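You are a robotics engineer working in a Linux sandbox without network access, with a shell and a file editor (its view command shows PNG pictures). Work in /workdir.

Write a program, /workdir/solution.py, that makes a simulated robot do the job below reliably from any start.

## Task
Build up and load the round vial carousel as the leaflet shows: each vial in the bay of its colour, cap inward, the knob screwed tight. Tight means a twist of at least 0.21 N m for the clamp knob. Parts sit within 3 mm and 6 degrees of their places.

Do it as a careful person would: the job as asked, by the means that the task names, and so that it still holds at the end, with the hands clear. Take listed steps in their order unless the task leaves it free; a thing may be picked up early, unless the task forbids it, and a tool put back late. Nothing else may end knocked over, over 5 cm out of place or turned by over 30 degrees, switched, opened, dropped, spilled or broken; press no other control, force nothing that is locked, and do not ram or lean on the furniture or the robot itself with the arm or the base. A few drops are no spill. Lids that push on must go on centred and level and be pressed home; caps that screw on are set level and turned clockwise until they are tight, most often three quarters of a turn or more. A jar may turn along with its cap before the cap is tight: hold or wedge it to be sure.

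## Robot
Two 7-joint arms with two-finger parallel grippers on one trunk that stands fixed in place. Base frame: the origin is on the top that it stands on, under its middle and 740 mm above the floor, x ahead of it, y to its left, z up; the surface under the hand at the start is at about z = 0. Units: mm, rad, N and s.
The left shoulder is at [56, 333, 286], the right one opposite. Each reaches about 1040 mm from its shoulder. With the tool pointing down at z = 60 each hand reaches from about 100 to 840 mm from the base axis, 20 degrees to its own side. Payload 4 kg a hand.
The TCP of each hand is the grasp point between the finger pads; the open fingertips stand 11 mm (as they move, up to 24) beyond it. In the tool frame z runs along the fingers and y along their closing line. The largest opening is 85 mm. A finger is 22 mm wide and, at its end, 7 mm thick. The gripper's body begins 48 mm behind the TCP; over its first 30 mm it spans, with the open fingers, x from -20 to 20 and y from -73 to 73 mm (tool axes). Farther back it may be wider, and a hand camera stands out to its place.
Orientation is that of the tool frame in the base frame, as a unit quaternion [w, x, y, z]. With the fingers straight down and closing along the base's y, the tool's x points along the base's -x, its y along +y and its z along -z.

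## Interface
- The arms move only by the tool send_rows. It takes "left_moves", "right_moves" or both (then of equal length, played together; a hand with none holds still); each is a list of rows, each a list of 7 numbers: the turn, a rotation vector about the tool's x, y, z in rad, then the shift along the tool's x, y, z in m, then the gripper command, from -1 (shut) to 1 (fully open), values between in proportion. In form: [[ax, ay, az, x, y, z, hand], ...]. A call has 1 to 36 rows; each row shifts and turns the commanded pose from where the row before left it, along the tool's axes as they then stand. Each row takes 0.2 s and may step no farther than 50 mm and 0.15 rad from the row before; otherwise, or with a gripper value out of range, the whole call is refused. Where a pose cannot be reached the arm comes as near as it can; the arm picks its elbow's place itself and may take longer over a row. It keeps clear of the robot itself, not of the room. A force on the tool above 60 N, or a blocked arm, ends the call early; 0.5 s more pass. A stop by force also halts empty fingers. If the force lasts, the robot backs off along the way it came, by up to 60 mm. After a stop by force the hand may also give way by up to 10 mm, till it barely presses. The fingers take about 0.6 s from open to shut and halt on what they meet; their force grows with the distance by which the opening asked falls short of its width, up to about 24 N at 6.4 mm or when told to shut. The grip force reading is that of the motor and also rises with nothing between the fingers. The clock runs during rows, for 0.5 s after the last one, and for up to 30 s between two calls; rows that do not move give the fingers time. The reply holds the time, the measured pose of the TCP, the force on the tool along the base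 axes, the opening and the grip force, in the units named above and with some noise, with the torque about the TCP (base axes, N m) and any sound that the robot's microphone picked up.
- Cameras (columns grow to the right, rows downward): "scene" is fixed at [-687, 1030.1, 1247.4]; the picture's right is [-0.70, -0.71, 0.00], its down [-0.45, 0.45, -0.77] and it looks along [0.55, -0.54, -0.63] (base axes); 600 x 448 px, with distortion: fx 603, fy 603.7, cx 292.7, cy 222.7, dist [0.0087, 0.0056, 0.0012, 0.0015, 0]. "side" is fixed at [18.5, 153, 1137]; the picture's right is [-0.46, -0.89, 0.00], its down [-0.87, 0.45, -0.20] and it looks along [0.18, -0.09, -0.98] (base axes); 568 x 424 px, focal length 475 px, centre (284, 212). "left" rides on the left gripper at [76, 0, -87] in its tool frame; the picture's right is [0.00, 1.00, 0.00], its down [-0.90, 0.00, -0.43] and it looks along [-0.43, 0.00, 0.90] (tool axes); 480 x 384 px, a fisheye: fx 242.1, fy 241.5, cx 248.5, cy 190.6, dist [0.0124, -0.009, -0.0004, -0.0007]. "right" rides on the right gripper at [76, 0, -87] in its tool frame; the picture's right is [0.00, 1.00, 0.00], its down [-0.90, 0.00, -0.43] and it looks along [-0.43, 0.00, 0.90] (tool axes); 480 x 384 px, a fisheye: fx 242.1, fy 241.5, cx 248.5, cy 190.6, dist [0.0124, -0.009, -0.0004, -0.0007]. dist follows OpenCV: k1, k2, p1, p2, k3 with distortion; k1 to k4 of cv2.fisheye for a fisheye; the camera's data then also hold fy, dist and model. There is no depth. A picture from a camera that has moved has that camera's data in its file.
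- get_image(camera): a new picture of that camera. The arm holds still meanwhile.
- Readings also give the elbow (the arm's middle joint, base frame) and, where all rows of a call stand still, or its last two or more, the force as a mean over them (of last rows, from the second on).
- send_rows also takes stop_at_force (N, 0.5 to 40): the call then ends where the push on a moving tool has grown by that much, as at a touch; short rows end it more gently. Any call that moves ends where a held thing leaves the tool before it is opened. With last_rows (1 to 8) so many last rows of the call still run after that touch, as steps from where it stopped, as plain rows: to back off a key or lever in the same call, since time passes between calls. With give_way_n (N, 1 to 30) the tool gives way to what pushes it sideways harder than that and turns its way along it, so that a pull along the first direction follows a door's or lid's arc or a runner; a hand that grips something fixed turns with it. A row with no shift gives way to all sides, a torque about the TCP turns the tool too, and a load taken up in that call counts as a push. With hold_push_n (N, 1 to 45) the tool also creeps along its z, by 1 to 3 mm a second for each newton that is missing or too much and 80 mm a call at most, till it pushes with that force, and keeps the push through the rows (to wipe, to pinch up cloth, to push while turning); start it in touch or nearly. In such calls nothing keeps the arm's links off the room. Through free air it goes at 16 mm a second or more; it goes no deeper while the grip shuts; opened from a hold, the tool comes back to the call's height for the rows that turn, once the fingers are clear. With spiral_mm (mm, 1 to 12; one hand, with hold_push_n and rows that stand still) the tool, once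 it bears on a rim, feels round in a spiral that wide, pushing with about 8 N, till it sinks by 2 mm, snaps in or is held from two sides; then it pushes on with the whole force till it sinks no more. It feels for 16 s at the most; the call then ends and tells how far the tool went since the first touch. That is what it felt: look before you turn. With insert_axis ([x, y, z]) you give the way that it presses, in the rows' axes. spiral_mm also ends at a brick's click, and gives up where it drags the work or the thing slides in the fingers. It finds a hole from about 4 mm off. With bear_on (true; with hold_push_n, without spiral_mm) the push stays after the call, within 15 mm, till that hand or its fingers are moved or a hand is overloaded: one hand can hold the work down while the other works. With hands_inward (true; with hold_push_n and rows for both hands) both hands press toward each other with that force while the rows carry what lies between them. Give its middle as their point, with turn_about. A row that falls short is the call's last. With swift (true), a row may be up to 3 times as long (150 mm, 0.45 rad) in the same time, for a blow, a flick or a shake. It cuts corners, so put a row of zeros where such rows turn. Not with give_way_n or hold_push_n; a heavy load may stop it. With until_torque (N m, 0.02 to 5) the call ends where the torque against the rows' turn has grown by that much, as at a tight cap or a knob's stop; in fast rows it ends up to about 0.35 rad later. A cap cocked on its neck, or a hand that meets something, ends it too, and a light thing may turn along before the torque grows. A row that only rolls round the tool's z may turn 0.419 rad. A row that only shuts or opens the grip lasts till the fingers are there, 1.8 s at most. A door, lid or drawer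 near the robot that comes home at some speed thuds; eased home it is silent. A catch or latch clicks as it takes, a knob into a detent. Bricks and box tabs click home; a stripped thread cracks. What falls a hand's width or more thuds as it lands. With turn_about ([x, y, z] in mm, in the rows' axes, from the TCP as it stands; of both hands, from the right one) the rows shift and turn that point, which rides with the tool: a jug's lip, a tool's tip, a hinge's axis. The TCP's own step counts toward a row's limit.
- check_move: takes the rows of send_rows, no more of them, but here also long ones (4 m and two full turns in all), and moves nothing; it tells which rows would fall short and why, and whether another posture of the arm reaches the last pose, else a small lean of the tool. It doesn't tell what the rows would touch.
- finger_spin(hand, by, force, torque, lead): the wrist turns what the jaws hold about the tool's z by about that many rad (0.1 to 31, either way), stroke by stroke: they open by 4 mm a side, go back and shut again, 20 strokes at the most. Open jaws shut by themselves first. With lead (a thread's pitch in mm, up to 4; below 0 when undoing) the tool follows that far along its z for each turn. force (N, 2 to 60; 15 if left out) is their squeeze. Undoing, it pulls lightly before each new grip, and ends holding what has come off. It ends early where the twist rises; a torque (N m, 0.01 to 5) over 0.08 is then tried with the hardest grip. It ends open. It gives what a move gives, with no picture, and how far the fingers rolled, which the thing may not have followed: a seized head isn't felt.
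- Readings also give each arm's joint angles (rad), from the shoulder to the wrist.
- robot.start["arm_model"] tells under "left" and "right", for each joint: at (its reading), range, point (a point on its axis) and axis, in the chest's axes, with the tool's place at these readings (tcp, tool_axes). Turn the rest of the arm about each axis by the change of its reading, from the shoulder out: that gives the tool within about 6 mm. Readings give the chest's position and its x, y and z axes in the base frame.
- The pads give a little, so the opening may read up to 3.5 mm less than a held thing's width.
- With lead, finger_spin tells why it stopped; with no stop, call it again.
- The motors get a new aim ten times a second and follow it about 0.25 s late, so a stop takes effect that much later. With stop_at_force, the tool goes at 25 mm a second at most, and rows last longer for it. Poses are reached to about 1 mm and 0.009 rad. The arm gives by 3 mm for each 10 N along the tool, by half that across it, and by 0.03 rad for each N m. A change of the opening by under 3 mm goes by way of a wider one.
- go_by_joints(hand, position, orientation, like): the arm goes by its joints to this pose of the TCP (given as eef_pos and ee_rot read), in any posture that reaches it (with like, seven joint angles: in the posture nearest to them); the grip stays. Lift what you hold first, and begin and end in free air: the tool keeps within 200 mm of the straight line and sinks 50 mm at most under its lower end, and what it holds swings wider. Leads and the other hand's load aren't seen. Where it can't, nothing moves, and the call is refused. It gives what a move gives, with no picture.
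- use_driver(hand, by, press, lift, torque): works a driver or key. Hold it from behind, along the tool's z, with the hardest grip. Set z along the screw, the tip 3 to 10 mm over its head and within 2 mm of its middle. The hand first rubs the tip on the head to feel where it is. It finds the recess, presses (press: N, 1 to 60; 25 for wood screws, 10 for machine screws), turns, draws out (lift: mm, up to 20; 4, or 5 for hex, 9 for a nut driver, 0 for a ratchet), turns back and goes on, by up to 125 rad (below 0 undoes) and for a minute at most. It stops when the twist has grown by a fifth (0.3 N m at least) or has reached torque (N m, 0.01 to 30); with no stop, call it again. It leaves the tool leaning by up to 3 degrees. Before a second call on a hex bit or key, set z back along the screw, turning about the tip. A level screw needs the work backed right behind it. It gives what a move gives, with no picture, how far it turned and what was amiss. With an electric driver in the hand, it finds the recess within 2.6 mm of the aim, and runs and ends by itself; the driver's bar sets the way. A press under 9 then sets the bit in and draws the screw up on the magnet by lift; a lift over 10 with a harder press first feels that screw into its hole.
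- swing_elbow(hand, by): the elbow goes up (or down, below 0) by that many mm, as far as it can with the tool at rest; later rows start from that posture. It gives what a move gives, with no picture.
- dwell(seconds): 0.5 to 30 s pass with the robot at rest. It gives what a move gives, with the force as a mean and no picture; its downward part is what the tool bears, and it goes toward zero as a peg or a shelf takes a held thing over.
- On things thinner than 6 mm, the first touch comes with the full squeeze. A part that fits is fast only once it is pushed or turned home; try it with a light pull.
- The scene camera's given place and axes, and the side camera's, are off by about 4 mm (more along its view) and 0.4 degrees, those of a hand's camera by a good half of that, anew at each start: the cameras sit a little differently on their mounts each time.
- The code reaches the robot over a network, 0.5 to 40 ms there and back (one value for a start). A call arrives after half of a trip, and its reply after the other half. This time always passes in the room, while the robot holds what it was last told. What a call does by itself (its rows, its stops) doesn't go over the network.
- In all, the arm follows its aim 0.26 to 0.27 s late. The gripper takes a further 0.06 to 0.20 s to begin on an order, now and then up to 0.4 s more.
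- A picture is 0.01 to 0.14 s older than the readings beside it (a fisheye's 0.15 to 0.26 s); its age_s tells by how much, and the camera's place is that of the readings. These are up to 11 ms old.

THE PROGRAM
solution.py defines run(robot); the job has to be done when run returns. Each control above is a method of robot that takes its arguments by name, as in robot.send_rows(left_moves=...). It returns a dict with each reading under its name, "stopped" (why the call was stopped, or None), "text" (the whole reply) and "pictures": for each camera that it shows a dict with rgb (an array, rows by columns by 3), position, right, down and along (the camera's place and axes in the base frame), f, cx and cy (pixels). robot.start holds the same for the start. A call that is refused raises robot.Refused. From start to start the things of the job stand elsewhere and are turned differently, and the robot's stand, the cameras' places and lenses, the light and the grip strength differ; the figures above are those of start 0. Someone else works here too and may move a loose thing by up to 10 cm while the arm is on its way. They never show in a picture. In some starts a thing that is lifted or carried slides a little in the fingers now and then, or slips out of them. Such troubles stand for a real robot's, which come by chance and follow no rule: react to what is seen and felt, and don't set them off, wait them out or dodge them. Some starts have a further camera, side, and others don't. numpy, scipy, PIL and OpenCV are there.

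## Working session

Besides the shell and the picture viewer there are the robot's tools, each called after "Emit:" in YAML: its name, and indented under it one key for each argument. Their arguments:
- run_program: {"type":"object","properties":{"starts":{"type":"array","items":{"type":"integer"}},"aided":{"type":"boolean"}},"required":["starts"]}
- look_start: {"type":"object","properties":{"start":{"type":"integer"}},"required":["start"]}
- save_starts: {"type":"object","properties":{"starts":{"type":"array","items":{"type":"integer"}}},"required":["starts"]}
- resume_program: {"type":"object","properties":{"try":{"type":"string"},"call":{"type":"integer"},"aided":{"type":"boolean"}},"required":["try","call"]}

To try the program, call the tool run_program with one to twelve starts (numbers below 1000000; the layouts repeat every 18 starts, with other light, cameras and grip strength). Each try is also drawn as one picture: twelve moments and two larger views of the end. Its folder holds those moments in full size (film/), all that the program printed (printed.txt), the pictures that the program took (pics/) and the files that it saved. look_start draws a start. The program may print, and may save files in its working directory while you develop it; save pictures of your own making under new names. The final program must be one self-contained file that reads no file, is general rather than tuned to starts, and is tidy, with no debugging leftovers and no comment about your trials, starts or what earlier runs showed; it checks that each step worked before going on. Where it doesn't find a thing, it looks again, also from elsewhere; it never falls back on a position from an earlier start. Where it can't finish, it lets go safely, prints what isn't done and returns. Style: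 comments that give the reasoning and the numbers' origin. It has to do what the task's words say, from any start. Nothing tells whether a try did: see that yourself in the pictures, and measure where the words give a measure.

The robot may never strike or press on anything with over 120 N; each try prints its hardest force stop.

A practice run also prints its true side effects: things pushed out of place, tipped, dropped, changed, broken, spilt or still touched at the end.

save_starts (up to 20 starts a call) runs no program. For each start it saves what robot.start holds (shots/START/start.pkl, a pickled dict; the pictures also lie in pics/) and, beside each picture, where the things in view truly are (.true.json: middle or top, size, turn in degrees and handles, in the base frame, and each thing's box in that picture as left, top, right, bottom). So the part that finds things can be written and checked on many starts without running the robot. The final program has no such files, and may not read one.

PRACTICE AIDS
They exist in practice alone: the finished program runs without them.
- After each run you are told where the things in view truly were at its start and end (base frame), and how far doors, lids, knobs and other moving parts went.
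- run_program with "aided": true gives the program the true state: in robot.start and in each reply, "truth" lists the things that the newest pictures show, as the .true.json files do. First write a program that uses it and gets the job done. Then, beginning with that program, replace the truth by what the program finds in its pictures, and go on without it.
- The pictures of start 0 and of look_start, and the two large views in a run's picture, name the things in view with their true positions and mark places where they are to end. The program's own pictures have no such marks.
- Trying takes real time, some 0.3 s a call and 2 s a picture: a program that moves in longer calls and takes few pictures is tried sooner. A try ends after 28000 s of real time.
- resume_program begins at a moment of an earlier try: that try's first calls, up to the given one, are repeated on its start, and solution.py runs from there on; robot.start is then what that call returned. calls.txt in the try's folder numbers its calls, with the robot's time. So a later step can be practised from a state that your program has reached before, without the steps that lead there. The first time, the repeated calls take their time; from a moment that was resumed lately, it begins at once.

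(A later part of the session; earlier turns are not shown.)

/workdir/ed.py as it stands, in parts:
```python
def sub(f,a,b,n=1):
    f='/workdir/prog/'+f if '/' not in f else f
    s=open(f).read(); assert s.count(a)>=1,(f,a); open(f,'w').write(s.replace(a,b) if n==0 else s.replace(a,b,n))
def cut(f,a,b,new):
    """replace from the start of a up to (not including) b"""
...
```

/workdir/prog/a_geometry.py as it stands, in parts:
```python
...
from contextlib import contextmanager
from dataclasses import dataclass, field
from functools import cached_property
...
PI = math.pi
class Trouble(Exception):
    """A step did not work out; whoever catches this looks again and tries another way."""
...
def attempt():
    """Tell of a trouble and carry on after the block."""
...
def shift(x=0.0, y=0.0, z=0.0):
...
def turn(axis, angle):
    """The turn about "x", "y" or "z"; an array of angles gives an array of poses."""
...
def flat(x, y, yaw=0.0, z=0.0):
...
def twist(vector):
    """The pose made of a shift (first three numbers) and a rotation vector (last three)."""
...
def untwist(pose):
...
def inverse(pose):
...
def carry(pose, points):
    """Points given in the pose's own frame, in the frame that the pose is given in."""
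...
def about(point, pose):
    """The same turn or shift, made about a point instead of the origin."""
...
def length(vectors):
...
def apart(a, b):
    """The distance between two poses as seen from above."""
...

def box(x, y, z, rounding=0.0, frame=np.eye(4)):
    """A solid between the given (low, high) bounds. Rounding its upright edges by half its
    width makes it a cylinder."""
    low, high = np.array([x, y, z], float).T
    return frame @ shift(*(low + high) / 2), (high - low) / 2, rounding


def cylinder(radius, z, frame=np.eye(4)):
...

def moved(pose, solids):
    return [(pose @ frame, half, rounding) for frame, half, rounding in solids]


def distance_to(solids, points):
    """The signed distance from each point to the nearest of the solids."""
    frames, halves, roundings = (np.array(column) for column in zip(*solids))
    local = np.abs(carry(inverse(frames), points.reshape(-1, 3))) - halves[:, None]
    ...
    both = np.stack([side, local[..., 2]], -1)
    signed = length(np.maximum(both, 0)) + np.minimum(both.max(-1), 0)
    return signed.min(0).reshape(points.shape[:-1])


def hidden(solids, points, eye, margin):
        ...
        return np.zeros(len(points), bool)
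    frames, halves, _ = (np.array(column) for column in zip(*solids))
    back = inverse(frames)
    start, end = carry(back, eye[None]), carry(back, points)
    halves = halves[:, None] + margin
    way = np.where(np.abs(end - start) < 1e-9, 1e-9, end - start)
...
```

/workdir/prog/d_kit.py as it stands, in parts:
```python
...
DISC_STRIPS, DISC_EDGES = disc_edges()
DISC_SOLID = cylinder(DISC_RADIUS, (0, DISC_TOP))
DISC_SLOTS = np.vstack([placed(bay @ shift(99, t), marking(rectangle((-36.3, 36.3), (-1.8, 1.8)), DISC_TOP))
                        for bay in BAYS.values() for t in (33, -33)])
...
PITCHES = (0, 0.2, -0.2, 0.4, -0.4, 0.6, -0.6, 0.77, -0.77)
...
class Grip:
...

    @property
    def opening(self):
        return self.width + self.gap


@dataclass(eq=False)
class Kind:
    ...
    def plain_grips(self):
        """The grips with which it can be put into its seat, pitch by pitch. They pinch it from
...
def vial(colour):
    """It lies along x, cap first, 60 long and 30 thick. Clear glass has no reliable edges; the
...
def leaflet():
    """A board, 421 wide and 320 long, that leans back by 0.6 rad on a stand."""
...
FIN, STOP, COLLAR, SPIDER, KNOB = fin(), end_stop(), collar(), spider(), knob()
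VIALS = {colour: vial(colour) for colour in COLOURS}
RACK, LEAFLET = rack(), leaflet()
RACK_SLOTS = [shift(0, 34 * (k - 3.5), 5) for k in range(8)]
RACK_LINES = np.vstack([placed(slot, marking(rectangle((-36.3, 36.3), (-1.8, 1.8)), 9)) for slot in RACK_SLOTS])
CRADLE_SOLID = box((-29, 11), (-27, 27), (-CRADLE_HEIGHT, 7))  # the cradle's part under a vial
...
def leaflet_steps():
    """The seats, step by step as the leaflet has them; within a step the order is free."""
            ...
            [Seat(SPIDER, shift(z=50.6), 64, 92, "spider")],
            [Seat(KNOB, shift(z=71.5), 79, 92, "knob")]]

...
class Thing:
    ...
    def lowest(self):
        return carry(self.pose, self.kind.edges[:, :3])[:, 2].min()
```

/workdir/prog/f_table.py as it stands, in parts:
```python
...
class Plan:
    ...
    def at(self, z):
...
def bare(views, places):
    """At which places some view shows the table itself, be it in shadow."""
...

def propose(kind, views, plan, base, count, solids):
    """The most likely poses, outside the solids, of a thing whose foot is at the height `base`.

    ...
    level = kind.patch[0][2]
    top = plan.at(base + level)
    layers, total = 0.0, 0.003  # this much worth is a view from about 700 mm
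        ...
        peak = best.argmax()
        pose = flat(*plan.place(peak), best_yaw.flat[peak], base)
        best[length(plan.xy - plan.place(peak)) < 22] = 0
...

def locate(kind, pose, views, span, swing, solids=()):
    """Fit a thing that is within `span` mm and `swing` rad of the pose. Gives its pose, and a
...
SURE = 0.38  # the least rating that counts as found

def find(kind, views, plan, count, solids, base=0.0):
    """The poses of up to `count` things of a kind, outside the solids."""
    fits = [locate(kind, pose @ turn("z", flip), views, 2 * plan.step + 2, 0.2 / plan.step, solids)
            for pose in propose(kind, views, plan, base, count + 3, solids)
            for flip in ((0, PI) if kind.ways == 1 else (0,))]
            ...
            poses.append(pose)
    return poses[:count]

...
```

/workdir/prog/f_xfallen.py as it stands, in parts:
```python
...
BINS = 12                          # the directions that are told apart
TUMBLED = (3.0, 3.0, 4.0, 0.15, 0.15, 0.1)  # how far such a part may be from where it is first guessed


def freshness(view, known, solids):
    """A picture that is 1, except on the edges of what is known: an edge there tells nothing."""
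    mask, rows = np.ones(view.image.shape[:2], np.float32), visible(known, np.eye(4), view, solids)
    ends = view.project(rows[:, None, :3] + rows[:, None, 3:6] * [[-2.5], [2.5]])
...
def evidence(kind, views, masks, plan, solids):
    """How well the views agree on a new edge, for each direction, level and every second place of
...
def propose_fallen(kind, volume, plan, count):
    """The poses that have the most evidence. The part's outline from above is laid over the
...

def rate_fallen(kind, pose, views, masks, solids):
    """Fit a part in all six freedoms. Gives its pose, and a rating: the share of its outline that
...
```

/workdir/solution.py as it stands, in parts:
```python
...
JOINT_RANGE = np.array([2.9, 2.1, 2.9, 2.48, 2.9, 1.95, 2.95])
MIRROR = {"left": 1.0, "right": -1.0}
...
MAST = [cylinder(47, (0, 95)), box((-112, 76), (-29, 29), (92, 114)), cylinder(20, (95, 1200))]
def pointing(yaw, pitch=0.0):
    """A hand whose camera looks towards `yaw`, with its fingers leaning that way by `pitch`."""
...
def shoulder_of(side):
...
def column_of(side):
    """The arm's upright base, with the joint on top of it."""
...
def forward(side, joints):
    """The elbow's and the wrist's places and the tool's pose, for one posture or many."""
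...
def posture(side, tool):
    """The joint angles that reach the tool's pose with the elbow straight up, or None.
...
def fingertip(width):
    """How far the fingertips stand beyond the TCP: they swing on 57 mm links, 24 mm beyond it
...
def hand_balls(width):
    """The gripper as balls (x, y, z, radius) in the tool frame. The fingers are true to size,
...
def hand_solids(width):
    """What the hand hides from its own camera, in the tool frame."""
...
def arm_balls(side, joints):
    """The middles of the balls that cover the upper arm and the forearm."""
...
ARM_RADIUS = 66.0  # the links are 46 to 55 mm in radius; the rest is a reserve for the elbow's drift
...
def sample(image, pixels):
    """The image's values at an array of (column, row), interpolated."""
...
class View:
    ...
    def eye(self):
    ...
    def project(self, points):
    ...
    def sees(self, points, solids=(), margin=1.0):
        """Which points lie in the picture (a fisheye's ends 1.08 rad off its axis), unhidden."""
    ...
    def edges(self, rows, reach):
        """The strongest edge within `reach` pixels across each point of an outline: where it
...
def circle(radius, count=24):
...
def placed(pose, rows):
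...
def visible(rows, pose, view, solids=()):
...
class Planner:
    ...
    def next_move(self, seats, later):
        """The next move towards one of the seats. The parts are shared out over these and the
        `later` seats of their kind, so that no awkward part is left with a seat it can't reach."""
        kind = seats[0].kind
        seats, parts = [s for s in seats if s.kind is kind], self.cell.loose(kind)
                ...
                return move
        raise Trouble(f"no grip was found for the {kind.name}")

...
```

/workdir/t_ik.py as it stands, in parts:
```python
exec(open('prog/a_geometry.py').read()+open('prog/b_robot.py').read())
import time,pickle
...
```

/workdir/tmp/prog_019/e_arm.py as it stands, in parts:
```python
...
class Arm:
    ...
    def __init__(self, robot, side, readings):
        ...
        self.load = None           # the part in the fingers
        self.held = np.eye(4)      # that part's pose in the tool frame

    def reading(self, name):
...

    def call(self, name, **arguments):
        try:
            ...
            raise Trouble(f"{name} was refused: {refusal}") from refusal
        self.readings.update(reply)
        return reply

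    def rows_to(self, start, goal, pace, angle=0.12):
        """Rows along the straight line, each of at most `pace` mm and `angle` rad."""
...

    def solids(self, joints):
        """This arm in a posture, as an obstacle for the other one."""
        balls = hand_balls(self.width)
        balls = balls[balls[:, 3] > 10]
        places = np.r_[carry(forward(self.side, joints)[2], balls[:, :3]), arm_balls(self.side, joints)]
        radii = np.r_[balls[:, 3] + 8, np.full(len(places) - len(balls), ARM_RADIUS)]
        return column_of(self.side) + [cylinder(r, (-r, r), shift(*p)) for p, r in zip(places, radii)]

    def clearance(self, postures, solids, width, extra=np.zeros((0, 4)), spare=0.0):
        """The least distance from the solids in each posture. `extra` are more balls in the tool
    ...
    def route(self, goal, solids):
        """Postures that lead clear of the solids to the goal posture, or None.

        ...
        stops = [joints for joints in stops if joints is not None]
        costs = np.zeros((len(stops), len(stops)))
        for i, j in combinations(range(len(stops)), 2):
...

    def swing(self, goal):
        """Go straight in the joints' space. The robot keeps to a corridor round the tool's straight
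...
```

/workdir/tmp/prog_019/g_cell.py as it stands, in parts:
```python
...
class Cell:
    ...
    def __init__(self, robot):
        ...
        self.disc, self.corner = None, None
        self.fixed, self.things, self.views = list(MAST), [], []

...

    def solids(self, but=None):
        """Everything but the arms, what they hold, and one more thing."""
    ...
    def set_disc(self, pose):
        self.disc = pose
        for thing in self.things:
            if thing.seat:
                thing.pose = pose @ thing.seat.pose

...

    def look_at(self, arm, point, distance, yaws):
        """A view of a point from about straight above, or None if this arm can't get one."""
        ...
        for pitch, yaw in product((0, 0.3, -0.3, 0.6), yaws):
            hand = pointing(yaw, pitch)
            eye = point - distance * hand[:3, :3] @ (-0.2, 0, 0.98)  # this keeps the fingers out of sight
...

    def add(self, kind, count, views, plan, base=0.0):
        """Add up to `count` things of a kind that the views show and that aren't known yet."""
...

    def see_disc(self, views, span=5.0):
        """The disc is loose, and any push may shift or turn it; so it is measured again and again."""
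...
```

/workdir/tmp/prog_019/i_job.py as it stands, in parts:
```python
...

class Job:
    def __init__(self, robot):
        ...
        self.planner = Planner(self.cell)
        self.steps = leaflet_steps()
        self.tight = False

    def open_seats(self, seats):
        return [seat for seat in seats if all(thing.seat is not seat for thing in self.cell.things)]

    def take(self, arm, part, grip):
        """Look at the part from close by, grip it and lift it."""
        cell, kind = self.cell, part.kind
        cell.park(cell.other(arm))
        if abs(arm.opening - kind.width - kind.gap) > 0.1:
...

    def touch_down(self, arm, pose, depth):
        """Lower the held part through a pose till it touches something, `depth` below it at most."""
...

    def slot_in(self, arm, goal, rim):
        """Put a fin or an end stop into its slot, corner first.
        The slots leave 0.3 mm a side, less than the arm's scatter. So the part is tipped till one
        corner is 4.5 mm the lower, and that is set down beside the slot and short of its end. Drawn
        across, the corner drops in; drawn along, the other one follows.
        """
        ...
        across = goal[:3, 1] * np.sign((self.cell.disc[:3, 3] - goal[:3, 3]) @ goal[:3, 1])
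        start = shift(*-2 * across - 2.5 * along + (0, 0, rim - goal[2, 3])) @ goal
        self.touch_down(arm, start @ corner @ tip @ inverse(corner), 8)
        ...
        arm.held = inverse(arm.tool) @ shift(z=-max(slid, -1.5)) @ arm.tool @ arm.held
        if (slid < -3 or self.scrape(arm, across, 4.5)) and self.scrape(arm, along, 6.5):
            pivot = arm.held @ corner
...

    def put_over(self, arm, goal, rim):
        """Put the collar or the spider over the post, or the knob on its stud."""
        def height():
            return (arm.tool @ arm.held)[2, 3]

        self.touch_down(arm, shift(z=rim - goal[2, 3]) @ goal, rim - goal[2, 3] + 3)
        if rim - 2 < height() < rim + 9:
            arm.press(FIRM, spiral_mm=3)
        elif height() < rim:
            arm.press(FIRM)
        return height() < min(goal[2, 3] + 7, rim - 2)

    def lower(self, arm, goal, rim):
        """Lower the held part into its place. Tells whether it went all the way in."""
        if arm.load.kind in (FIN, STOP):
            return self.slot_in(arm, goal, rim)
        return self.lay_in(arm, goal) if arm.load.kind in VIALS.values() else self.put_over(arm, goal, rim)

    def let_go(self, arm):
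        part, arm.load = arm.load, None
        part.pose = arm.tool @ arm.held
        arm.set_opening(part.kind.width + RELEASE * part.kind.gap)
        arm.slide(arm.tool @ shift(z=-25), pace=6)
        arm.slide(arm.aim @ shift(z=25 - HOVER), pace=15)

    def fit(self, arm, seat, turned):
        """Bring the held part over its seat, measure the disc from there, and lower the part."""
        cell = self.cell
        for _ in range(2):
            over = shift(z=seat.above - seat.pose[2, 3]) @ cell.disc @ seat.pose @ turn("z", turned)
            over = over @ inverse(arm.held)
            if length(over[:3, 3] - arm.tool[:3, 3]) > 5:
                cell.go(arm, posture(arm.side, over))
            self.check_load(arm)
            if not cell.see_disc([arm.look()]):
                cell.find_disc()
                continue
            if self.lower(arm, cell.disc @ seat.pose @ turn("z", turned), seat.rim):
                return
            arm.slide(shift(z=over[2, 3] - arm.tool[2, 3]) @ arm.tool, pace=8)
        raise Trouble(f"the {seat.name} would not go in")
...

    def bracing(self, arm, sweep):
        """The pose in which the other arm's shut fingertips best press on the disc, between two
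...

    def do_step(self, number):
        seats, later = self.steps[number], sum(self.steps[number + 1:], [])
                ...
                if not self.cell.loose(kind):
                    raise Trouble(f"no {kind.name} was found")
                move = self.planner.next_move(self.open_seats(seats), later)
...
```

```bash
cd /workdir; cat > e1.py <<'E'
from ed import *
# ---- geometry helper
sub('a_geometry.py','''def box(x, y, z''','''def cheapest_way(costs):
    """The stops after stop 0 on the cheapest way to stop 1; none if there is no way.
    costs[i, j] is what the step from i to j costs, or infinite."""
    before = dijkstra(costs, indices=0, return_predecessors=True)[1]
    way = [1]
    while before[way[0]] > 0:
        way.insert(0, before[way[0]])
    return way if before[1] >= 0 else []


def box(x, y, z''')
# ---- arm
f='e_arm.py'
sub(f,'''        self.held = np.eye(4)      # that part's pose in the tool frame
''','''        self.grip = None           # how they hold it
        self.held = np.eye(4)      # its pose in the tool frame
''')
sub(f,'''    def call(self''','''    @property
    def holding(self):
        """The pads give, so the opening reads up to 3.5 mm under the part's width."""
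        return max(self.grip.width - 4, 0.8) < self.width < self.grip.width + 2.5

    def call(self''')
sub(f,'''        self.readings.update(reply)
''','''        self.readings.update(reply)
        if self.load and self.holding:
            self.load.pose = self.tool @ self.held
''')
cut(f,'    def solids(self, joints)','    def clearance','''    def solids(self, joints):
        """This arm in a posture, with what it holds, as an obstacle for the other one."""
        balls, tool = hand_balls(self.width), forward(self.side, joints)[2]
        places = np.r_[carry(tool, balls[:, :3]), arm_balls(self.side, joints)]
        radii = np.r_[balls[:, 3] + 3, np.full(len(places) - len(balls), ARM_RADIUS)]
        load = moved(tool @ self.held, self.load.kind.solids) if self.load else []
        return column_of(self.side) + load + [ball(*both) for both in zip(places, radii)]

''')
sub('a_geometry.py','''def moved(''','''def ball(place, radius):
    return shift(*place), np.zeros(3), -radius


def moved(''')
cut(f,'        costs = np.zeros((len(stops)','    def swing','''        costs = np.full((len(stops), len(stops)), np.inf)
        for i, j in combinations(range(len(stops)), 2):
            if free(stops[i], stops[j]):
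                costs[i, j] = costs[j, i] = 0.3 + length(stops[i] - stops[j])
        return [stops[k] for k in cheapest_way(costs)]

''')
sub(f,'to the goal posture, or None.','to the goal posture; none if it is shut off.')
# solids: rounding of the upright edges, and a thickness all round
sub('a_geometry.py','''    return frame @ shift(*(low + high) / 2), (high - low) / 2, rounding
''','''    return frame @ shift(*(low + high) / 2), (high - low) / 2, rounding, 0.0
''')
sub('a_geometry.py','''    return shift(*place), np.zeros(3), -radius''','''    """A point with a coat."""
    return shift(*place), np.zeros(3), 0.0, radius''')
sub('a_geometry.py','''    """A solid between the given (low, high) bounds. Rounding its upright edges by half its
    width makes it a cylinder."""''','''    """A solid between the given (low, high) bounds, as (frame, half sizes, rounding, coat).
    Rounding its upright edges by half its width makes it a cylinder."""''')
sub('a_geometry.py','[(pose @ frame, half, rounding) for frame, half, rounding in solids]','[(pose @ frame, *sizes) for frame, *sizes in solids]')
sub('a_geometry.py','frames, halves, roundings = (','frames, halves, roundings, coats = (')
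sub('a_geometry.py','np.minimum(both.max(-1), 0)\n','np.minimum(both.max(-1), 0) - coats[:, None]\n')
sub('a_geometry.py','frames, halves, _ = (','frames, halves, _, coats = (')
sub('a_geometry.py','halves = halves[:, None] + margin','halves = (halves + coats[:, None])[:, None] + margin')

# ---- locate
f='f_table.py'
cut(f,'def locate(','SURE = ','''def locate(kind, pose, views, span, swing, solids=(), slack=ON_TABLE, axes=np.eye(4)):
    """Fit a thing that is within `span` mm and `swing` rad of the pose. Gives its pose, and a
    rating: about 0.6 for the thing itself, and under 0.35 for anything else."""
    upright = pose[2, 2] > 0.95
    marks = np.array(kind.patch, float) if upright else kind.core

    def worths():
        places = carry(pose, marks)
        return np.array([view.worth(places) * view.sees(places, solids) for view in views]) + 1e-9

    worth = worths().mean(1)
    views = [views[k] for k in np.argsort(-worth)[:4] if worth[k] > 0.02 * worth.max()]
    step = max(1.0, span / 8)
    steps = round(swing * length(kind.edges[:, :2]).max() / step / 1.5)
    yaws = np.linspace(-swing, swing, 2 * steps + 1) if steps else [0.0]
    pose, strength = search(kind.edges, pose, views, span, step, yaws, solids, axes)
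    pose, share, _ = refine(kind.edges, pose, views, solids, slack, axes)
    shades = [view.shade(carry(pose, marks)) for view in views]
    shade = np.average(shades, (0, 1), worths()[..., None] * np.ones(3))
    return pose, (strength + share) / 2 * kind.likeness(shade, upright)


''')
sub(f,'def propose(kind, views, plan, base, count, solids):','def propose(kind, views, plan, count, solids):')
sub(f,'of a thing whose foot is at the height `base`.','of a thing that stands as it is laid out.')
sub(f,'plan.at(base + level)','plan.at(kind.base + level)')
sub(f,'best_yaw.flat[peak], base)','best_yaw.flat[peak], kind.base)')
sub(f,'def find(kind, views, plan, count, solids, base=0.0):\n    """The poses of up to `count` things of a kind, outside the solids."""','def find(kind, views, plan, solids):\n    """The poses of the things of a kind that stand as they are laid out, outside the solids."""')
sub(f,'propose(kind, views, plan, base, count + 3, solids)','propose(kind, views, plan, kind.count + 3, solids)')
sub(f,'return poses[:count]','return poses[:kind.count]')

# ---- fallen
f='f_xfallen.py'
cut(f,'def rate_fallen',None,'''def rating_of(kind, pose, views, masks, solids):
    """The share of a part's outline that lies on new edges; less if it is short or the shade is wrong."""
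    hits, count, core, likeness = 0.0, 8.0 * len(views), carry(pose, kind.core), [0.0]
    for view, mask in zip(views, masks):
        rows = placed(pose, visible(np.unique(kind.edges, axis=0), pose, view, solids))
        if len(rows):
            wanted, (pixels, _, found) = view.project(rows[:, :3]), view.edges(rows, 1.25)
            fresh = 0.15 + 0.85 * sample(mask, wanted)
            hits, count = hits + fresh[found & (length(pixels - wanted) < 0.8)].sum(), count + fresh.sum()
        likeness += list(kind.likeness(view.shade(core), upright=False)[view.sees(core, solids)])
    return hits / count * min(1.0, 1.3 * np.mean(likeness))


def laid_flat(kind, pose, solids):
    """The pose with the nearest face level and resting on what is under it, if there is one nearby."""
    axis = pose[:3, np.abs(pose[2, :3]).argmax()]
    tip = np.cross(axis * np.sign(axis[2]), (0, 0, 1))
    tip *= math.asin(length(tip)) / (length(tip) + 1e-9)
    pose = about(carry(pose, kind.middle[None])[0], twist(np.r_[0, 0, 0, tip])) @ pose
    rises = np.arange(-6, 6, 0.1)
    free = distance_to(solids, carry(pose, kind.edges[:, :3]) + rises[:, None, None] * (0, 0, 1)).min(1) > -0.05
    return shift(z=rises[free.argmax()]) @ pose if free[-1] and not free[0] else None


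def fit_fallen(kind, pose, views, masks, solids):
    """Fit a part in all six freedoms; gives its rating and its pose. Pictures tell a tilt only to
    about 5 degrees, so the part is taken to lie flat if that looks nearly as good."""
    for reach in (4.0, 2.0):  # twice, since the first fit may bring other edges into sight
        pose = refine(np.unique(kind.edges, axis=0), pose, views, solids, TUMBLED, reach=reach)[0]
    fits = [(rating_of(kind, pose, views, masks, solids), pose)]
    pose = laid_flat(kind, pose, solids)
    if pose is not None:
        pose = refine(kind.edges, pose, views, solids)[0]
        fits.append((1.12 * rating_of(kind, pose, views, masks, solids), pose))
    return max(fits, key=lambda fit: fit[0])


def right_way_up(kind, pose):
    """Of the poses that look the same, the most upright. End stops and the collar have no top or bottom."""
    flips = about(kind.middle, turn("x", np.array([0, PI * (kind in (STOP, COLLAR))])))
    return max((pose @ flip @ like for flip in flips for like in kind.likes), key=lambda same: same[2, 2])


''')

# ---- cell
f='g_cell.py'
sub(f,'def look_at(self, arm, point, distance, yaws):','def look_at(self, arm, point, distance, yaws, lean=0.0):')
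sub(f,'hand = pointing(yaw, pitch)','hand = pointing(yaw, lean + pitch)')
sub(f,'''        for thing in self.things:
            if thing.seat:
                thing.pose = pose @ thing.seat.pose''','''        for thing in self.things:
            if thing.seat:
                thing.pose = pose @ thing.seat.pose''')
sub(f,'''    def solids(self, but=None):''','''    def open_seats(self, seats):
        return [seat for seat in seats if all(thing.seat is not seat for thing in self.things)]

    def missing(self):
        return [kind for kind in PARTS if sum(thing.kind is kind for thing in self.things) < kind.count]

    def solids(self, but=None):''')
sub(f,'''        self.fixed, self.things''','''        self.steps = leaflet_steps()
        self.fixed, self.things''')
cut(f,'    def add(self','    def see_disc','''    def add(self, kind, views, plan):
        things = [Thing(kind, pose) for pose in find(kind, views, plan, self.solids())]
        self.things += things
        return things

    def add_rack(self, views, plan):
        """The rack, and the fins that stand in its slots, each whichever way round it is."""
        for rack in self.add(RACK, views, plan):
            for slot in RACK_SLOTS:
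                fits = [locate(FIN, rack.pose @ slot @ way, views, 3, 0, rack.solids()) for way in RACK.likes]
                pose, rating = max(fits, key=lambda fit: fit[1])
                if rating > SURE and FIN in self.missing():
                    self.things.append(Thing(FIN, pose))

    def take_stock(self):
        """Find everything in the survey's views, the large and the distinct things first."""
        coarse, fine = (self.plan_round(self.disc[:3, 3], 480, step) for step in (4.0, 2.0))
        if not self.add(LEAFLET, self.views, coarse):
            raise Trouble("the leaflet, which the arms have to keep clear of, was not found")
        self.add_rack(self.views, coarse)
        vials = [vial for kind in VIALS.values() for vial in self.add(kind, self.views, fine)]
        self.fixed += [solid for vial in vials for solid in moved(vial.pose, [CRADLE_SOLID])]
        for kind in (SPIDER, COLLAR, STOP, KNOB):
            self.add(kind, self.views, fine)

    def views_of(self, point, distance=240):
        """Slanting views of a place from up to four sides, by whichever arm can get them."""
        views = []
        for arm in sorted(self.arms, key=lambda arm: length(shoulder_of(arm.side) - point) + 100 * arm.is_parked):
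            for yaw in np.arange(4) * PI / 2:
                view = self.look_at(arm, point, distance, yaw + np.array([0, 0.4, -0.4]), lean=0.2)
                views += [view] if view else []
            if len(views) > 2:
                break
        return views

    def masks(self, views, but=None):
        """For each view, where it shows no edge of what is known."""
        known = [placed(self.disc, np.r_[DISC_EDGES, DISC_SLOTS])]
        known += [placed(thing.pose, rows) for thing in self.things if thing is not but
                  for rows in [thing.kind.edges] + [RACK_LINES] * (thing.kind is RACK)]
        return [freshness(view, np.vstack(known), self.solids(but)) for view in views]

    def spot(self, kind, views, place, likely):
        """The rating and the pose of the best match for a part near a place, however it lies.
        A part stands in a slot or a seat, or at a `likely` pose, far more often than by chance."""
        plan, masks, solids = self.plan_round(place, 130, 1.5), self.masks(views), self.solids()
        likely = likely + [self.disc @ s.pose for step in self.steps for s in self.open_seats(step) if s.kind is kind]
        likely += [rack.pose @ slot @ way for rack in self.loose(RACK) for slot in RACK_SLOTS
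                   for way in RACK.likes if kind is FIN]
        guesses = [(1.2, pose) for pose in likely if apart(pose, shift(*place)) < 160]
        guesses += [(1.0, pose) for pose in propose_fallen(kind, evidence(kind, views, masks, plan, solids), plan, 14)]
        best = (0.0, None)
        for weight, guess in guesses:
            rating, pose = fit_fallen(kind, guess, views, masks, solids)
            middle = Thing(kind, pose).middle
            if weight * rating > best[0] and all(length(middle - t.middle) > 6 for t in self.things if t.kind is kind):
                best = (weight * rating, pose)
        return best

    def look_round(self, place, likely):
        """Look for the missing parts at one place, and a second time right at any that seems to be there."""
        views = self.views_of(place)
        if len(views) < 2:
            return
        if length(place - self.disc[:3, 3]) < 220:
            self.see_disc(views)
        if FIN in self.missing() and not self.loose(RACK):
            self.add_rack(views, self.plan_round(place, 260, 4.0))
        for kind in self.missing():
            rating, pose = self.spot(kind, views, place, likely.get(kind, []))
            if rating > FOUND - 0.1:
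                middle = Thing(kind, pose).middle
                close = self.views_of(middle, 200) or views
                rating, pose = self.spot(kind, close, middle, [pose])
            if rating > FOUND:
                self.add_fallen(Thing(kind, right_way_up(kind, pose), fallen=True))

    def add_fallen(self, part):
        """A part may also have fallen right into a seat of the step that is due."""
        self.things.append(part)
        for seat in next(filter(None, map(self.open_seats, self.steps)), []):
            if seat.kind is part.kind and part.sits_at(self.disc @ seat.pose):
                part.seat, part.fallen, part.pose = seat, False, self.disc @ seat.pose

    def look_again(self, places, likely=None):
        """Look for the missing parts, first at the given places and then all over the work place.
        `likely` gives, for a kind, the poses that its part may have."""
        everywhere = [self.disc[:3, 3] + (x, y, 0) for x in (0, -190, 170) for y in (100, -100, 290, -290)]
        everywhere.sort(key=lambda place: length(place - places[0]) if places else 0)
        for place in places + everywhere:
            if self.missing():
                self.look_round(place * (1, 1, 0), likely or {})

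    def forget(self, part):
        """Give up what was known of a part. If the rack has gone too, so have the fins in it."""
        self.things.remove(part)

''')
sub('d_kit.py','RACK, LEAFLET = rack(), leaflet()','PARTS = [FIN, STOP, *VIALS.values(), COLLAR, SPIDER, KNOB]\nRACK, LEAFLET = rack(), leaflet()')
sub('d_kit.py','''        return carry(self.pose, self.kind.edges[:, :3])[:, 2].min()
''','''        return carry(self.pose, self.kind.edges[:, :3])[:, 2].min()

    def sits_at(self, pose):
        """Whether it is there, as far as pictures can tell: within 2.5 mm and 10 degrees."""
        angles = [length(untwist(inverse(pose) @ self.pose @ like)[3:]) for like in self.kind.likes]
        if self.kind.axle:
            axle = "xyz".index(self.kind.axle)
            angles = [length(pose[:3, axle] - self.pose[:3, axle])]
        return length(self.middle - Thing(self.kind, pose).middle) < 2.5 and min(angles) < 0.18
''')
sub('d_kit.py','shift(z=71.5), 79','shift(z=64.6), 79')
sub('f_xfallen.py','''

def freshness''','''FOUND = 0.5  # the least rating that counts as found


def freshness''')
sub('f_xfallen.py','first guessed\nFOUND','first guessed\nFOUND')
E
python3 e1.py; python3 - <<'E'
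import sys; sys.path.insert(0,'/workdir')
from ed import *
cut('g_cell.py','    def forget(','    def see_disc','')
E
cat > prog/h_plan.py <<'E'
# ---------------------------------------------------------------------------------------------
# Choosing the arms and the grips
# ---------------------------------------------------------------------------------------------

HOVER = 70.0    # from this far back along its fingers, a hand has the part in the middle of its picture
CARRY = 66.0    # a carried part's foot passes 11 mm over the seated fins and end stops
RELEASE = 0.6   # of the gap: a vial is let go with the fingers 1.6 mm from the fins


@dataclass
class Leg:
    """One hand's turn with a part. It takes it where it lies, or else from the other hand, which
    holds it out at the pose `place`."""
    arm: Arm
    grip: Grip
    place: np.ndarray = None


@dataclass
class Move:
    """How one part gets to its seat. It ends turned by `like`, which leaves it looking the same."""
    cost: float
    part: Thing
    seat: Seat
    legs: list
    like: np.ndarray


def lift_of(part):
    """How far a part is lifted before it is carried; one that lies on others has to clear those."""
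    return max(CARRY - part.lowest, 35.0)


def room_between(grips):
    """For each pair of grips on one part, the distance between two open hands in them."""
    balls = np.array([hand_balls(grip.opening) for grip in grips])
    places = carry(np.array([grip.pose for grip in grips]), balls[..., :3])
    radii = balls[0, :, 3]
    return np.array([(cdist(places.reshape(-1, 3), one).reshape(len(grips), len(radii), -1)
                      - radii - radii[:, None]).min((1, 2)) for one in places])


class Planner:
    def __init__(self, cell):
        self.cell = cell
        self.spoilt = []  # the arms and their tools' poses in moves that went wrong

    def failed(self, move, pose):
        """Note a move that went wrong, whose part had lain at the pose."""
        first, last = move.legs[0], move.legs[-1]
        self.spoilt += [(first.arm, pose @ first.grip.pose),
                        (last.arm, self.cell.disc @ move.seat.pose @ inverse(move.like) @ last.grip.pose)]
        self.spoilt += [(leg.arm, leg.place @ leg.grip.pose) for leg in move.legs[1:]]

    def failures(self, arm, tool):
        return sum(one is arm and length(untwist(inverse(tool) @ pose) * (1, 1, 1, 70, 70, 70)) < 10
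                   for one, pose in self.spoilt)

    def efforts(self, part, pose, grips, lift, spread=1.0):
        """How awkward it is to hold the part at a pose, for each arm and grip; infinite where the
        arm can't, or would touch something on the way in or out. The fingers open by the share
        `spread` of their gap."""
        cell, table = self.cell, np.full((2, len(grips)), np.inf)
        beside = MAST + [s for thing in cell.things for s in thing.solids()
                         if not thing.seat and thing is not part and thing.kind is not RACK]
        for a, arm in enumerate(cell.arms):
            other = cell.other(arm).solids(cell.other(arm).parked)
            solids = cell.solids(part)
            for g, grip in enumerate(grips):
                tool, opening = pose @ grip.pose, grip.width + spread * grip.gap
                lean = math.acos(np.clip(-tool[2, 2], -1, 1))
                if lean > 1.0:
                    continue
                ends = [posture(arm.side, end) for end in (tool @ shift(z=-HOVER), tool, shift(z=lift) @ tool)]
                if any(end is None for end in ends) or np.abs(np.diff(ends, axis=0)).max() > 0.7:
                    continue
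                way = np.r_[np.linspace(ends[0], ends[1], 4), np.linspace(ends[1], ends[2], 3)[1:]]
                # The fingertips reach farther as they shut; their last millimetre is felt.
                if arm.clearance(ends[1], solids, grip.width)[0] < -1:
                    continue
                elbow_room = arm.clearance(way, other, opening).min() - 5
                if min(arm.clearance(way, solids, opening).min(), elbow_room) > 0.5:
                    room = min(arm.clearance(way, beside, opening).min(), elbow_room / 3)
                    limits = np.maximum(np.abs(ends) - JOINT_RANGE + 0.15, 0).max()
                    table[a, g] = grip.cost + lean + max(0, 15 - room) / 8 + 4 * limits + self.failures(arm, tool)
        return table

    def taking(self, part, grips):
        return self.efforts(part, part.pose, grips, lift_of(part))

    def putting(self, part, seat):
        grips = part.kind.plain_grips
        table = self.efforts(part, self.cell.disc @ seat.pose, grips, seat.above - seat.pose[2, 3], RELEASE)
        if part.kind is KNOB:
            table[:, KNOB.ways:] = np.inf  # it is screwed on about the hand's own axis
        return table

    def direct(self, part, seat, taking, putting):
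        """The easiest plain grip that serves at both ends. A part that looks the same from several
        sides may go into its seat any of these ways round."""
        grips = part.kind.plain_grips
        sides = len(grips) // len(PITCHES)
        same = np.kron(np.eye(len(PITCHES)), np.ones((sides, sides)) if part.kind.ways > 1 else np.eye(sides))
        total = taking[:, :, None] + putting[:, None, :] + np.where(same, 0, np.inf)
        for a, arm in enumerate(self.cell.arms):
            total[a] += 0.3 * arm.is_parked  # changing arms takes time
        a, taken, put = np.unravel_index(total.argmin(), total.shape)
        like = grips[taken].pose @ inverse(grips[put].pose)
        return Move(total.min(), part, seat, [Leg(self.cell.arms[a], grips[taken])], like)

    def meeting(self, part, giver, first, second):
        """A pose at which one arm can hold the part out and the other can take it, or None.
        Each hand comes from its own side, and both lean by as much."""
        taker, solids = self.cell.other(giver), self.cell.solids(part)
        one, two = first.pose[:3, 2], second.pose[:3, 2]
        down = one + two + 0.01 * first.pose[:3, 0]  # hands that face each other get some direction too
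        level = Rotation.align_vectors([(0, -MIRROR[giver.side], 0), (0, 0, -1)], [one - two, down / length(down)])[0]
        attitude = twist(np.r_[0, 0, 0, level.as_rotvec()]) @ shift(*-part.kind.middle)
        leans = (0, 0.5, -0.5) if length(down) > 0.5 else np.arange(6) * PI / 3
        choices = []
        for x, y, z, yaw, lean in product((300, 400), (0, 120, -120), (140, 200), (0, 0.5, -0.5), leans):
            place = flat(x, y, yaw, z) @ turn("y", lean) @ attitude
            ways = [[posture(arm.side, place @ grip.pose @ shift(z=-back)) for back in (0, HOVER)]
                    for arm, grip in ((giver, first), (taker, second))]
            if all(end is not None for way in ways for end in way) and np.abs(np.diff(ways, axis=1)).max() < 0.5:
                limits = min((JOINT_RANGE - np.abs(ways)).min(), 0.3)
                straight = max(0, 0.4 - np.abs(np.array(ways)[..., 5]).min())  # a straight wrist has to whirl
                choices.append((z / 100 + abs(y) / 400 + abs(yaw) / 2 - 4 * limits + 4 * straight
                                + 3 * self.failures(taker, place @ second.pose), place, ways))
        for _, place, (giving, taking) in sorted(choices, key=lambda choice: choice[0]):
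            if (giver.clearance(giving, solids, first.opening).min() > 20
                    and taker.clearance(taking, solids, second.opening).min() > 20
                    and taker.clearance(taking[1], giver.solids(giving[0]), second.opening)[0] > 12
                    and giver.clearance(giving[1], taker.solids(taking[0]), first.opening)[0] > 12):
                return place
        return None

    def relay(self, part, seat, putting):
        """A move on which the hands pass the part on till one has it in a grip that seats it, or
        None. It is the cheapest way through a net whose knots are an arm with a grip."""
        kind, arms = part.kind, self.cell.arms
        ends = [(like, g) for like in kind.likes for g in np.flatnonzero(np.isfinite(putting).any(0))]
        grips = [replace(kind.plain_grips[g], pose=like @ kind.plain_grips[g].pose) for like, g in ends]
        grips += kind.odd_grips
        taking = self.taking(part, grips)
        kept = [g for g, grip in enumerate(grips) if grip.cost <= 0.5 or np.isfinite(taking[:, g]).any()]
        grips, count = [grips[g] for g in kept], len(kept)
        room = room_between(grips)
        passing = 2 + np.maximum(12 - room, 0) / 5 + [np.inf if grip.shallow else grip.cost for grip in grips]
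        passing[room < 3] = np.inf
        net = np.full((2 + 2 * count, 2 + 2 * count), np.inf)
        net[0, 2:] = 0.1 + taking[:, kept].ravel()
        net[2:2 + count, 2 + count:] = net[2 + count:, 2:2 + count] = passing
        for a, (k, (_, g)) in product(range(2), enumerate(ends)):
            net[2 + a * count + k, 1] = 0.1 + putting[a, g]
        for _ in range(25):
            knots = cheapest_way(net)[:-1]
            if not knots:
                return None
            legs = [Leg(arms[(knot - 2) // count], grips[(knot - 2) % count]) for knot in knots]
            for k in range(1, len(legs)):
                legs[k].place = self.meeting(part, legs[k - 1].arm, legs[k - 1].grip, legs[k].grip)
                if legs[k].place is None:
                    net[knots[k - 1], knots[k]] = np.inf
                    break
            else:
                return Move(0.0, part, seat, legs, ends[(knots[-1] - 2) % count][0])
        return None

    def next_move(self, seats, later):
        """The next move towards one of the seats. The parts are shared out over these and the
        `later` seats of their kind, so that no awkward part is left with a seat it can't reach.
        A fallen part goes first, since it may lie in the way."""
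        kind = min((seat.kind for seat in seats), key=lambda kind: not any(p.fallen for p in self.cell.loose(kind)))
        seats, parts = [s for s in seats if s.kind is kind], self.cell.loose(kind)
        if not parts:
            raise Trouble(f"no {kind.name} was found")
        every = seats + [seat for seat in later if seat.kind is kind]
        takings = [self.taking(part, kind.plain_grips) for part in parts]
        puttings = [self.putting(min(parts, key=lambda part: not part.fallen), seat) for seat in every]
        moves = [[self.direct(part, seat, taking, putting) for seat, putting in zip(every, puttings)]
                 for part, taking in zip(parts, takings)]
        costs = np.minimum([[move.cost for move in row] for row in moves], 50)
        shares = list(zip(*linear_sum_assignment(costs + 0.1 * costs ** 2)))
        pairs = sorted(product(range(len(parts)), range(len(seats))),
                       key=lambda pair: (not parts[pair[0]].fallen, pair not in shares, costs[pair]))
        for i, j in pairs:
            move = moves[i][j] if costs[i, j] < 50 else self.relay(parts[i], seats[j], puttings[j])
            if move:
                return move
        raise Trouble(f"no grip was found for the {kind.name}")

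    def free_spot(self, arm):
        """A pose on the bare table at which the arm can set its load down, on the face that looks
        away from the hand."""
        cell, part = self.cell, arm.load
        face = arm.held[:3, np.abs(arm.held[2, :3]).argmax()]
        pitch = -math.atan(face[0] / face[2])
        spots = cell.plan_round(cell.disc[:3, 3], 340, 25.0).at(0).reshape(-1, 3)
        reach = length(part.kind.edges[:, :2]).max() + 12
        free = bare(cell.views, spots[:, None] + [(*p, 0) for r in (reach / 3, reach) for p in circle(r, 12)])
        room = np.minimum(distance_to(cell.solids(), spots + (0, 0, reach + 40)), distance_to(
            [s for thing in cell.things if thing is not part for s in thing.solids()]
            + moved(cell.disc, [DISC_SOLID]), spots))
        spots, room = (values[free.mean(1) > 0.9] for values in (spots, np.minimum(room, reach + 30)))
        ease = np.abs(length(spots[:, :2] - shoulder_of(arm.side)[:2]) - 400)  # an arm is at ease 400 mm out
        for k, yaw in product(np.argsort(ease - 10 * room)[:40], ALL_ROUND[::3]):
            pose = shift(*spots[k]) @ pointing(yaw, pitch) @ shift(*-carry(arm.held, part.kind.middle[None])[0]) @ arm.held
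            pose = shift(z=-Thing(part.kind, pose).lowest) @ pose
            if room[k] > reach and self.efforts(part, pose, [arm.grip], CARRY)[cell.arms.index(arm), 0] < np.inf:
                return pose
        raise Trouble(f"there is no room to set the {part.kind.name} down")


E
sed -i 's/from dataclasses import dataclass, field/from dataclasses import dataclass, field, replace/' prog/a_geometry.py
cat > e1.py <<'E'
from ed import *
f='i_job.py'
cut(f,'class Job:','    def touch_down','''class Gone(Trouble):
    """A part is not where it was. It is to be looked for at the `places`, and may be at a `likely` pose."""

    def __init__(self, why, part, places, likely=()):
        super().__init__(f"the {part.kind.name} {why}")
        self.part, self.places, self.likely = part, places, list(likely)


class Job:
    def __init__(self, robot):
        self.cell = Cell(robot)
        self.planner = Planner(self.cell)
        self.tight = False

    def sight(self, arm, part):
        """Measure the part from where the hand is."""
        cell, giver, view = self.cell, self.cell.other(arm), arm.look()
        if giver.load:
            fingers = moved(giver.tool, hand_solids(giver.width))
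            pose, rating = locate(part.kind, part.pose, [view], 7, 0, fingers, (3, 3, 2, 0.02, 0.02, 0.02), view.pose)
            return pose if rating > SURE else part.pose  # else the other arm's readings have to do
        racks = [solid for rack in cell.loose(RACK) for solid in rack.solids()]
        pose, rating = locate(part.kind, part.pose, [view], 6, 0.1 * (part.kind is not KNOB), racks)
        if rating < 0.6 * SURE:  # so close by, the hand's shadow and its mirror image lower the rating
            raise Gone("is no longer in its place", part, [part.middle])
        return pose

    def close_on(self, arm, part, grip):
        """Look at the part from two distances, and grip it."""
        if abs(arm.opening - grip.opening) > 0.1:
            arm.set_opening(grip.opening)
        self.cell.go(arm, posture(arm.side, part.pose @ grip.pose @ shift(z=-HOVER)))
        outline = carry(inverse(grip.pose), part.kind.edges[:, :3])
        depth = fingertip(grip.opening) - outline[np.abs(outline[:, 0]) < 25, 2].min()  # of the fingers past it
        tool = self.sight(arm, part) @ grip.pose
        if not arm.reaches(tool @ shift(z=-depth - 10), tool):
            raise Trouble(f"the {arm.side} arm can't reach the {part.kind.name} that way")
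        try:
            blocked = arm.slide(tool @ shift(z=-depth - 10), pace=12)
            tool = self.sight(arm, part) @ grip.pose
            blocked = blocked or self.reach_in(arm, grip, tool, depth)
            if not blocked:
                arm.grip = grip
                arm.set_opening(0)
            if blocked or not arm.holding:
                arm.set_opening(grip.opening)
                raise Gone("was not caught by the fingers", part, [part.middle], [part.pose])
        except Trouble:
            arm.slide(arm.tool @ shift(z=-HOVER), pace=12)
            raise
        # The pads centre the part and square it up; only its place along them remains as it was seen.
        off = (inverse(tool) @ arm.tool)[:3, 3]
        arm.load, arm.held = part, shift(-off[0], 0, -off[2]) @ inverse(grip.pose)

    @staticmethod
    def reach_in(arm, grip, tool, depth):
        """Put the open fingers round a part. Tells whether something was in their way.

        For a shallow grip they feel for what the part lies on, and then back off by as much as they
        will grow in shutting.
        """
        if not grip.shallow:
            return arm.slide(tool @ shift(z=-depth - 4), tool, pace=4, stop_at_force=6)
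        growth = fingertip(grip.width) - fingertip(grip.opening)
        if not arm.slide(tool @ shift(z=-depth - 4), tool @ shift(z=-2), pace=3, stop_at_force=4):
            arm.slide(tool @ shift(z=growth + 1.5), pace=0.8, stop_at_force=3)
        short = growth - (inverse(tool) @ arm.tool)[2, 3]
        arm.slide(tool @ shift(z=-short - 0.2))
        return short > 4

    def pick_up(self, arm, part, grip):
        self.cell.park(self.cell.other(arm))
        lift = lift_of(part)
        self.close_on(arm, part, grip)
        if arm.slide(shift(z=12) @ arm.aim, pace=4) or arm.slide(shift(z=lift - 12) @ arm.aim, pace=12):
            raise Trouble(f"the {part.kind.name} could not be lifted")
        self.check_load(arm)

    def hand_over(self, leg):
        cell, giver = self.cell, self.cell.other(leg.arm)
        part = giver.load
        cell.go(giver, posture(giver.side, leg.place @ inverse(giver.held)))
        self.check_load(giver)
        self.close_on(leg.arm, part, leg.grip)
        self.let_go(giver, 1.0)
        cell.park(giver)

    @staticmethod
    def check_load(arm):
        if not arm.holding:
            raise Trouble(f"the {arm.load.kind.name} has slipped")

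''')
sub(f,'def slot_in(self, arm, goal, rim):','def slot_in(self, arm, goal, rim, short):')
sub(f,'is set down beside the slot and short of its end. Drawn\n        across, the corner drops in; drawn along, the other one follows.','is set down beside the slot and `short` of its end.\n        Drawn across, the corner drops in; drawn along, the other one follows.')
sub(f,'- 2.5 * along','- short * along')
sub(f,'self.scrape(arm, along, 6.5)','self.scrape(arm, along, 8)')
cut(f,'    def put_over','    def bracing','''    def put_over(self, arm, goal, rim):
        """Put the collar or the spider over the post, or the knob on its stud."""
        def height():
            return (arm.tool @ arm.held)[2, 3] - goal[2, 3]

        self.touch_down(arm, shift(z=rim - goal[2, 3]) @ goal, rim - goal[2, 3] + 3)
        if height() > rim - goal[2, 3] + 9:
            return False
        if height() > 2:
            arm.press(FIRM, spiral_mm=3)
        for _ in range(5):  # where it rubs, it creeps down by about 7 mm a call
            before = height()
            arm.press(FIRM)
            if height() > before - 0.5:
                break
        return height() < 7  # it may have slid down in the fingers by that much

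    def lower(self, arm, seat, tries):
        """Lower the held part into its seat. Tells whether it went all the way in."""
        goal = self.cell.disc @ seat.pose
        if seat.kind in (FIN, STOP):  # a second and a third try allow for an error of 3 mm either way
            return self.slot_in(arm, goal, seat.rim, (2.7, 5.7, -0.3)[tries])
        if seat.kind.axle == "x":
            return self.lay_in(arm, goal)
        return self.put_over(arm, shift(z=THREAD * (seat.kind is KNOB)) @ goal, seat.rim)

    @staticmethod
    def let_go(arm, spread=RELEASE):
        arm.load = None
        arm.set_opening(arm.grip.width + spread * arm.grip.gap)
        arm.slide(arm.tool @ shift(z=-25), pace=6)
        arm.slide(arm.aim @ shift(z=25 - HOVER), pace=15)

    def fit(self, arm, seat):
        """Bring the held part over its seat, measure the disc from there, and lower the part."""
        cell = self.cell
        for tries in range(3):
            over = shift(z=seat.above - seat.pose[2, 3]) @ cell.disc @ seat.pose @ inverse(arm.held)
            if length(untwist(inverse(over) @ arm.tool) * (1, 1, 1, 70, 70, 70)) > 12:
                cell.go(arm, posture(arm.side, over))
            self.check_load(arm)
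            if not cell.see_disc([arm.look()]):
                cell.find_disc()
                continue
            if self.lower(arm, seat, tries):
                return
            arm.slide(shift(z=over[2, 3] - arm.tool[2, 3]) @ arm.tool, pace=8)
        raise Trouble(f"the {seat.name} would not go in")

    def set_down(self, arm):
        """Stand the held part on the table. Since it may have shifted in the fingers, the last 30 mm are felt."""
        part, pose = arm.load, self.planner.free_spot(arm)
        tool = pose @ inverse(arm.held)
        self.cell.park(self.cell.other(arm))
        self.cell.go(arm, posture(arm.side, shift(z=CARRY) @ tool))
        arm.slide(shift(z=30) @ tool, pace=12)
        arm.slide(shift(z=-6) @ tool, pace=2, stop_at_force=3.5)
        self.let_go(arm, 1.0)
        return Gone("was set down", part, [pose[:3, 3]], [pose])

    def carry_out(self, move):
        arm, part = move.legs[-1].arm, move.part
        self.pick_up(move.legs[0].arm, part, move.legs[0].grip)
        for leg in move.legs[1:]:
            self.hand_over(leg)
        arm.held = arm.held @ move.like
        arm.grip = replace(arm.grip, pose=inverse(move.like) @ arm.grip.pose)
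        self.fit(arm, move.seat)
        if part.kind is KNOB:
            self.screw_on(arm)
        self.let_go(arm)
        part.seat, part.fallen = move.seat, False
        self.cell.set_disc(self.cell.disc)

''')
cut(f,'    def do_step',None,'''    def empty_hands(self):
        """Set down what a hand still holds. Tells where that is, or where what it lost may be."""
        for arm in self.cell.arms:
            if arm.load and arm.width > 0.8:
                return self.set_down(arm)
            if arm.load:
                # It fell somewhere between where it was last known to be held and where the hand is now.
                part, arm.load = arm.load, None
                last, now = part.middle, arm.tool[:3, 3]
                count = 1 + int(length(last - now) / 190)
                places = [last + (now - last) * (k + 0.5) / count for k in range(count)]
                return Gone("slipped out of the fingers", part, places)
        return None

    def recover(self, trouble):
        """Empty the hands, and find again the part whose place is no longer known."""
        cell, gone = self.cell, None
        for _ in range(3):
            with attempt():
                gone = self.empty_hands()
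                break
        else:
            raise Trouble("a hand could not put its part down")
        gone = gone or trouble
        if isinstance(gone, Gone):
            cell.things.remove(gone.part)
            cell.look_again(gone.places, {gone.part.kind: gone.likely})

    def do_step(self, number):
        cell = self.cell
        seats, later = cell.steps[number], sum(cell.steps[number + 1:], [])
        troubles = 0
        while cell.open_seats(seats):
            if troubles > 6:
                raise Trouble(f"the {cell.open_seats(seats)[0].name} could not be put in its place")
            move = self.planner.next_move(cell.open_seats(seats), later)
            pose = move.part.pose
            try:
                self.carry_out(move)
                troubles = 0
            except Trouble as trouble:
                print(f"Trouble: {trouble}")
                troubles += 1
                self.planner.failed(move, pose)
                self.recover(trouble)

    def run(self):
        cell = self.cell
        cell.orient()
        cell.survey()
        cell.take_stock()
        cell.look_again([])
        for number in range(len(cell.steps)):
            self.do_step(number)
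        for arm in cell.arms:
            cell.park(arm)


def run(robot):
    with attempt():
        Job(robot).run()
''')
sub(f,'TIGHT = ','THREAD = 7.0  # mm that the knob goes down on its thread\nTIGHT = ')
E
python3 e1.py; ./build.sh; python3 -m pyflakes solution.py 2>&1 | head
```

```text
2086 solution.py
python3.13: No module named pyflakes
```

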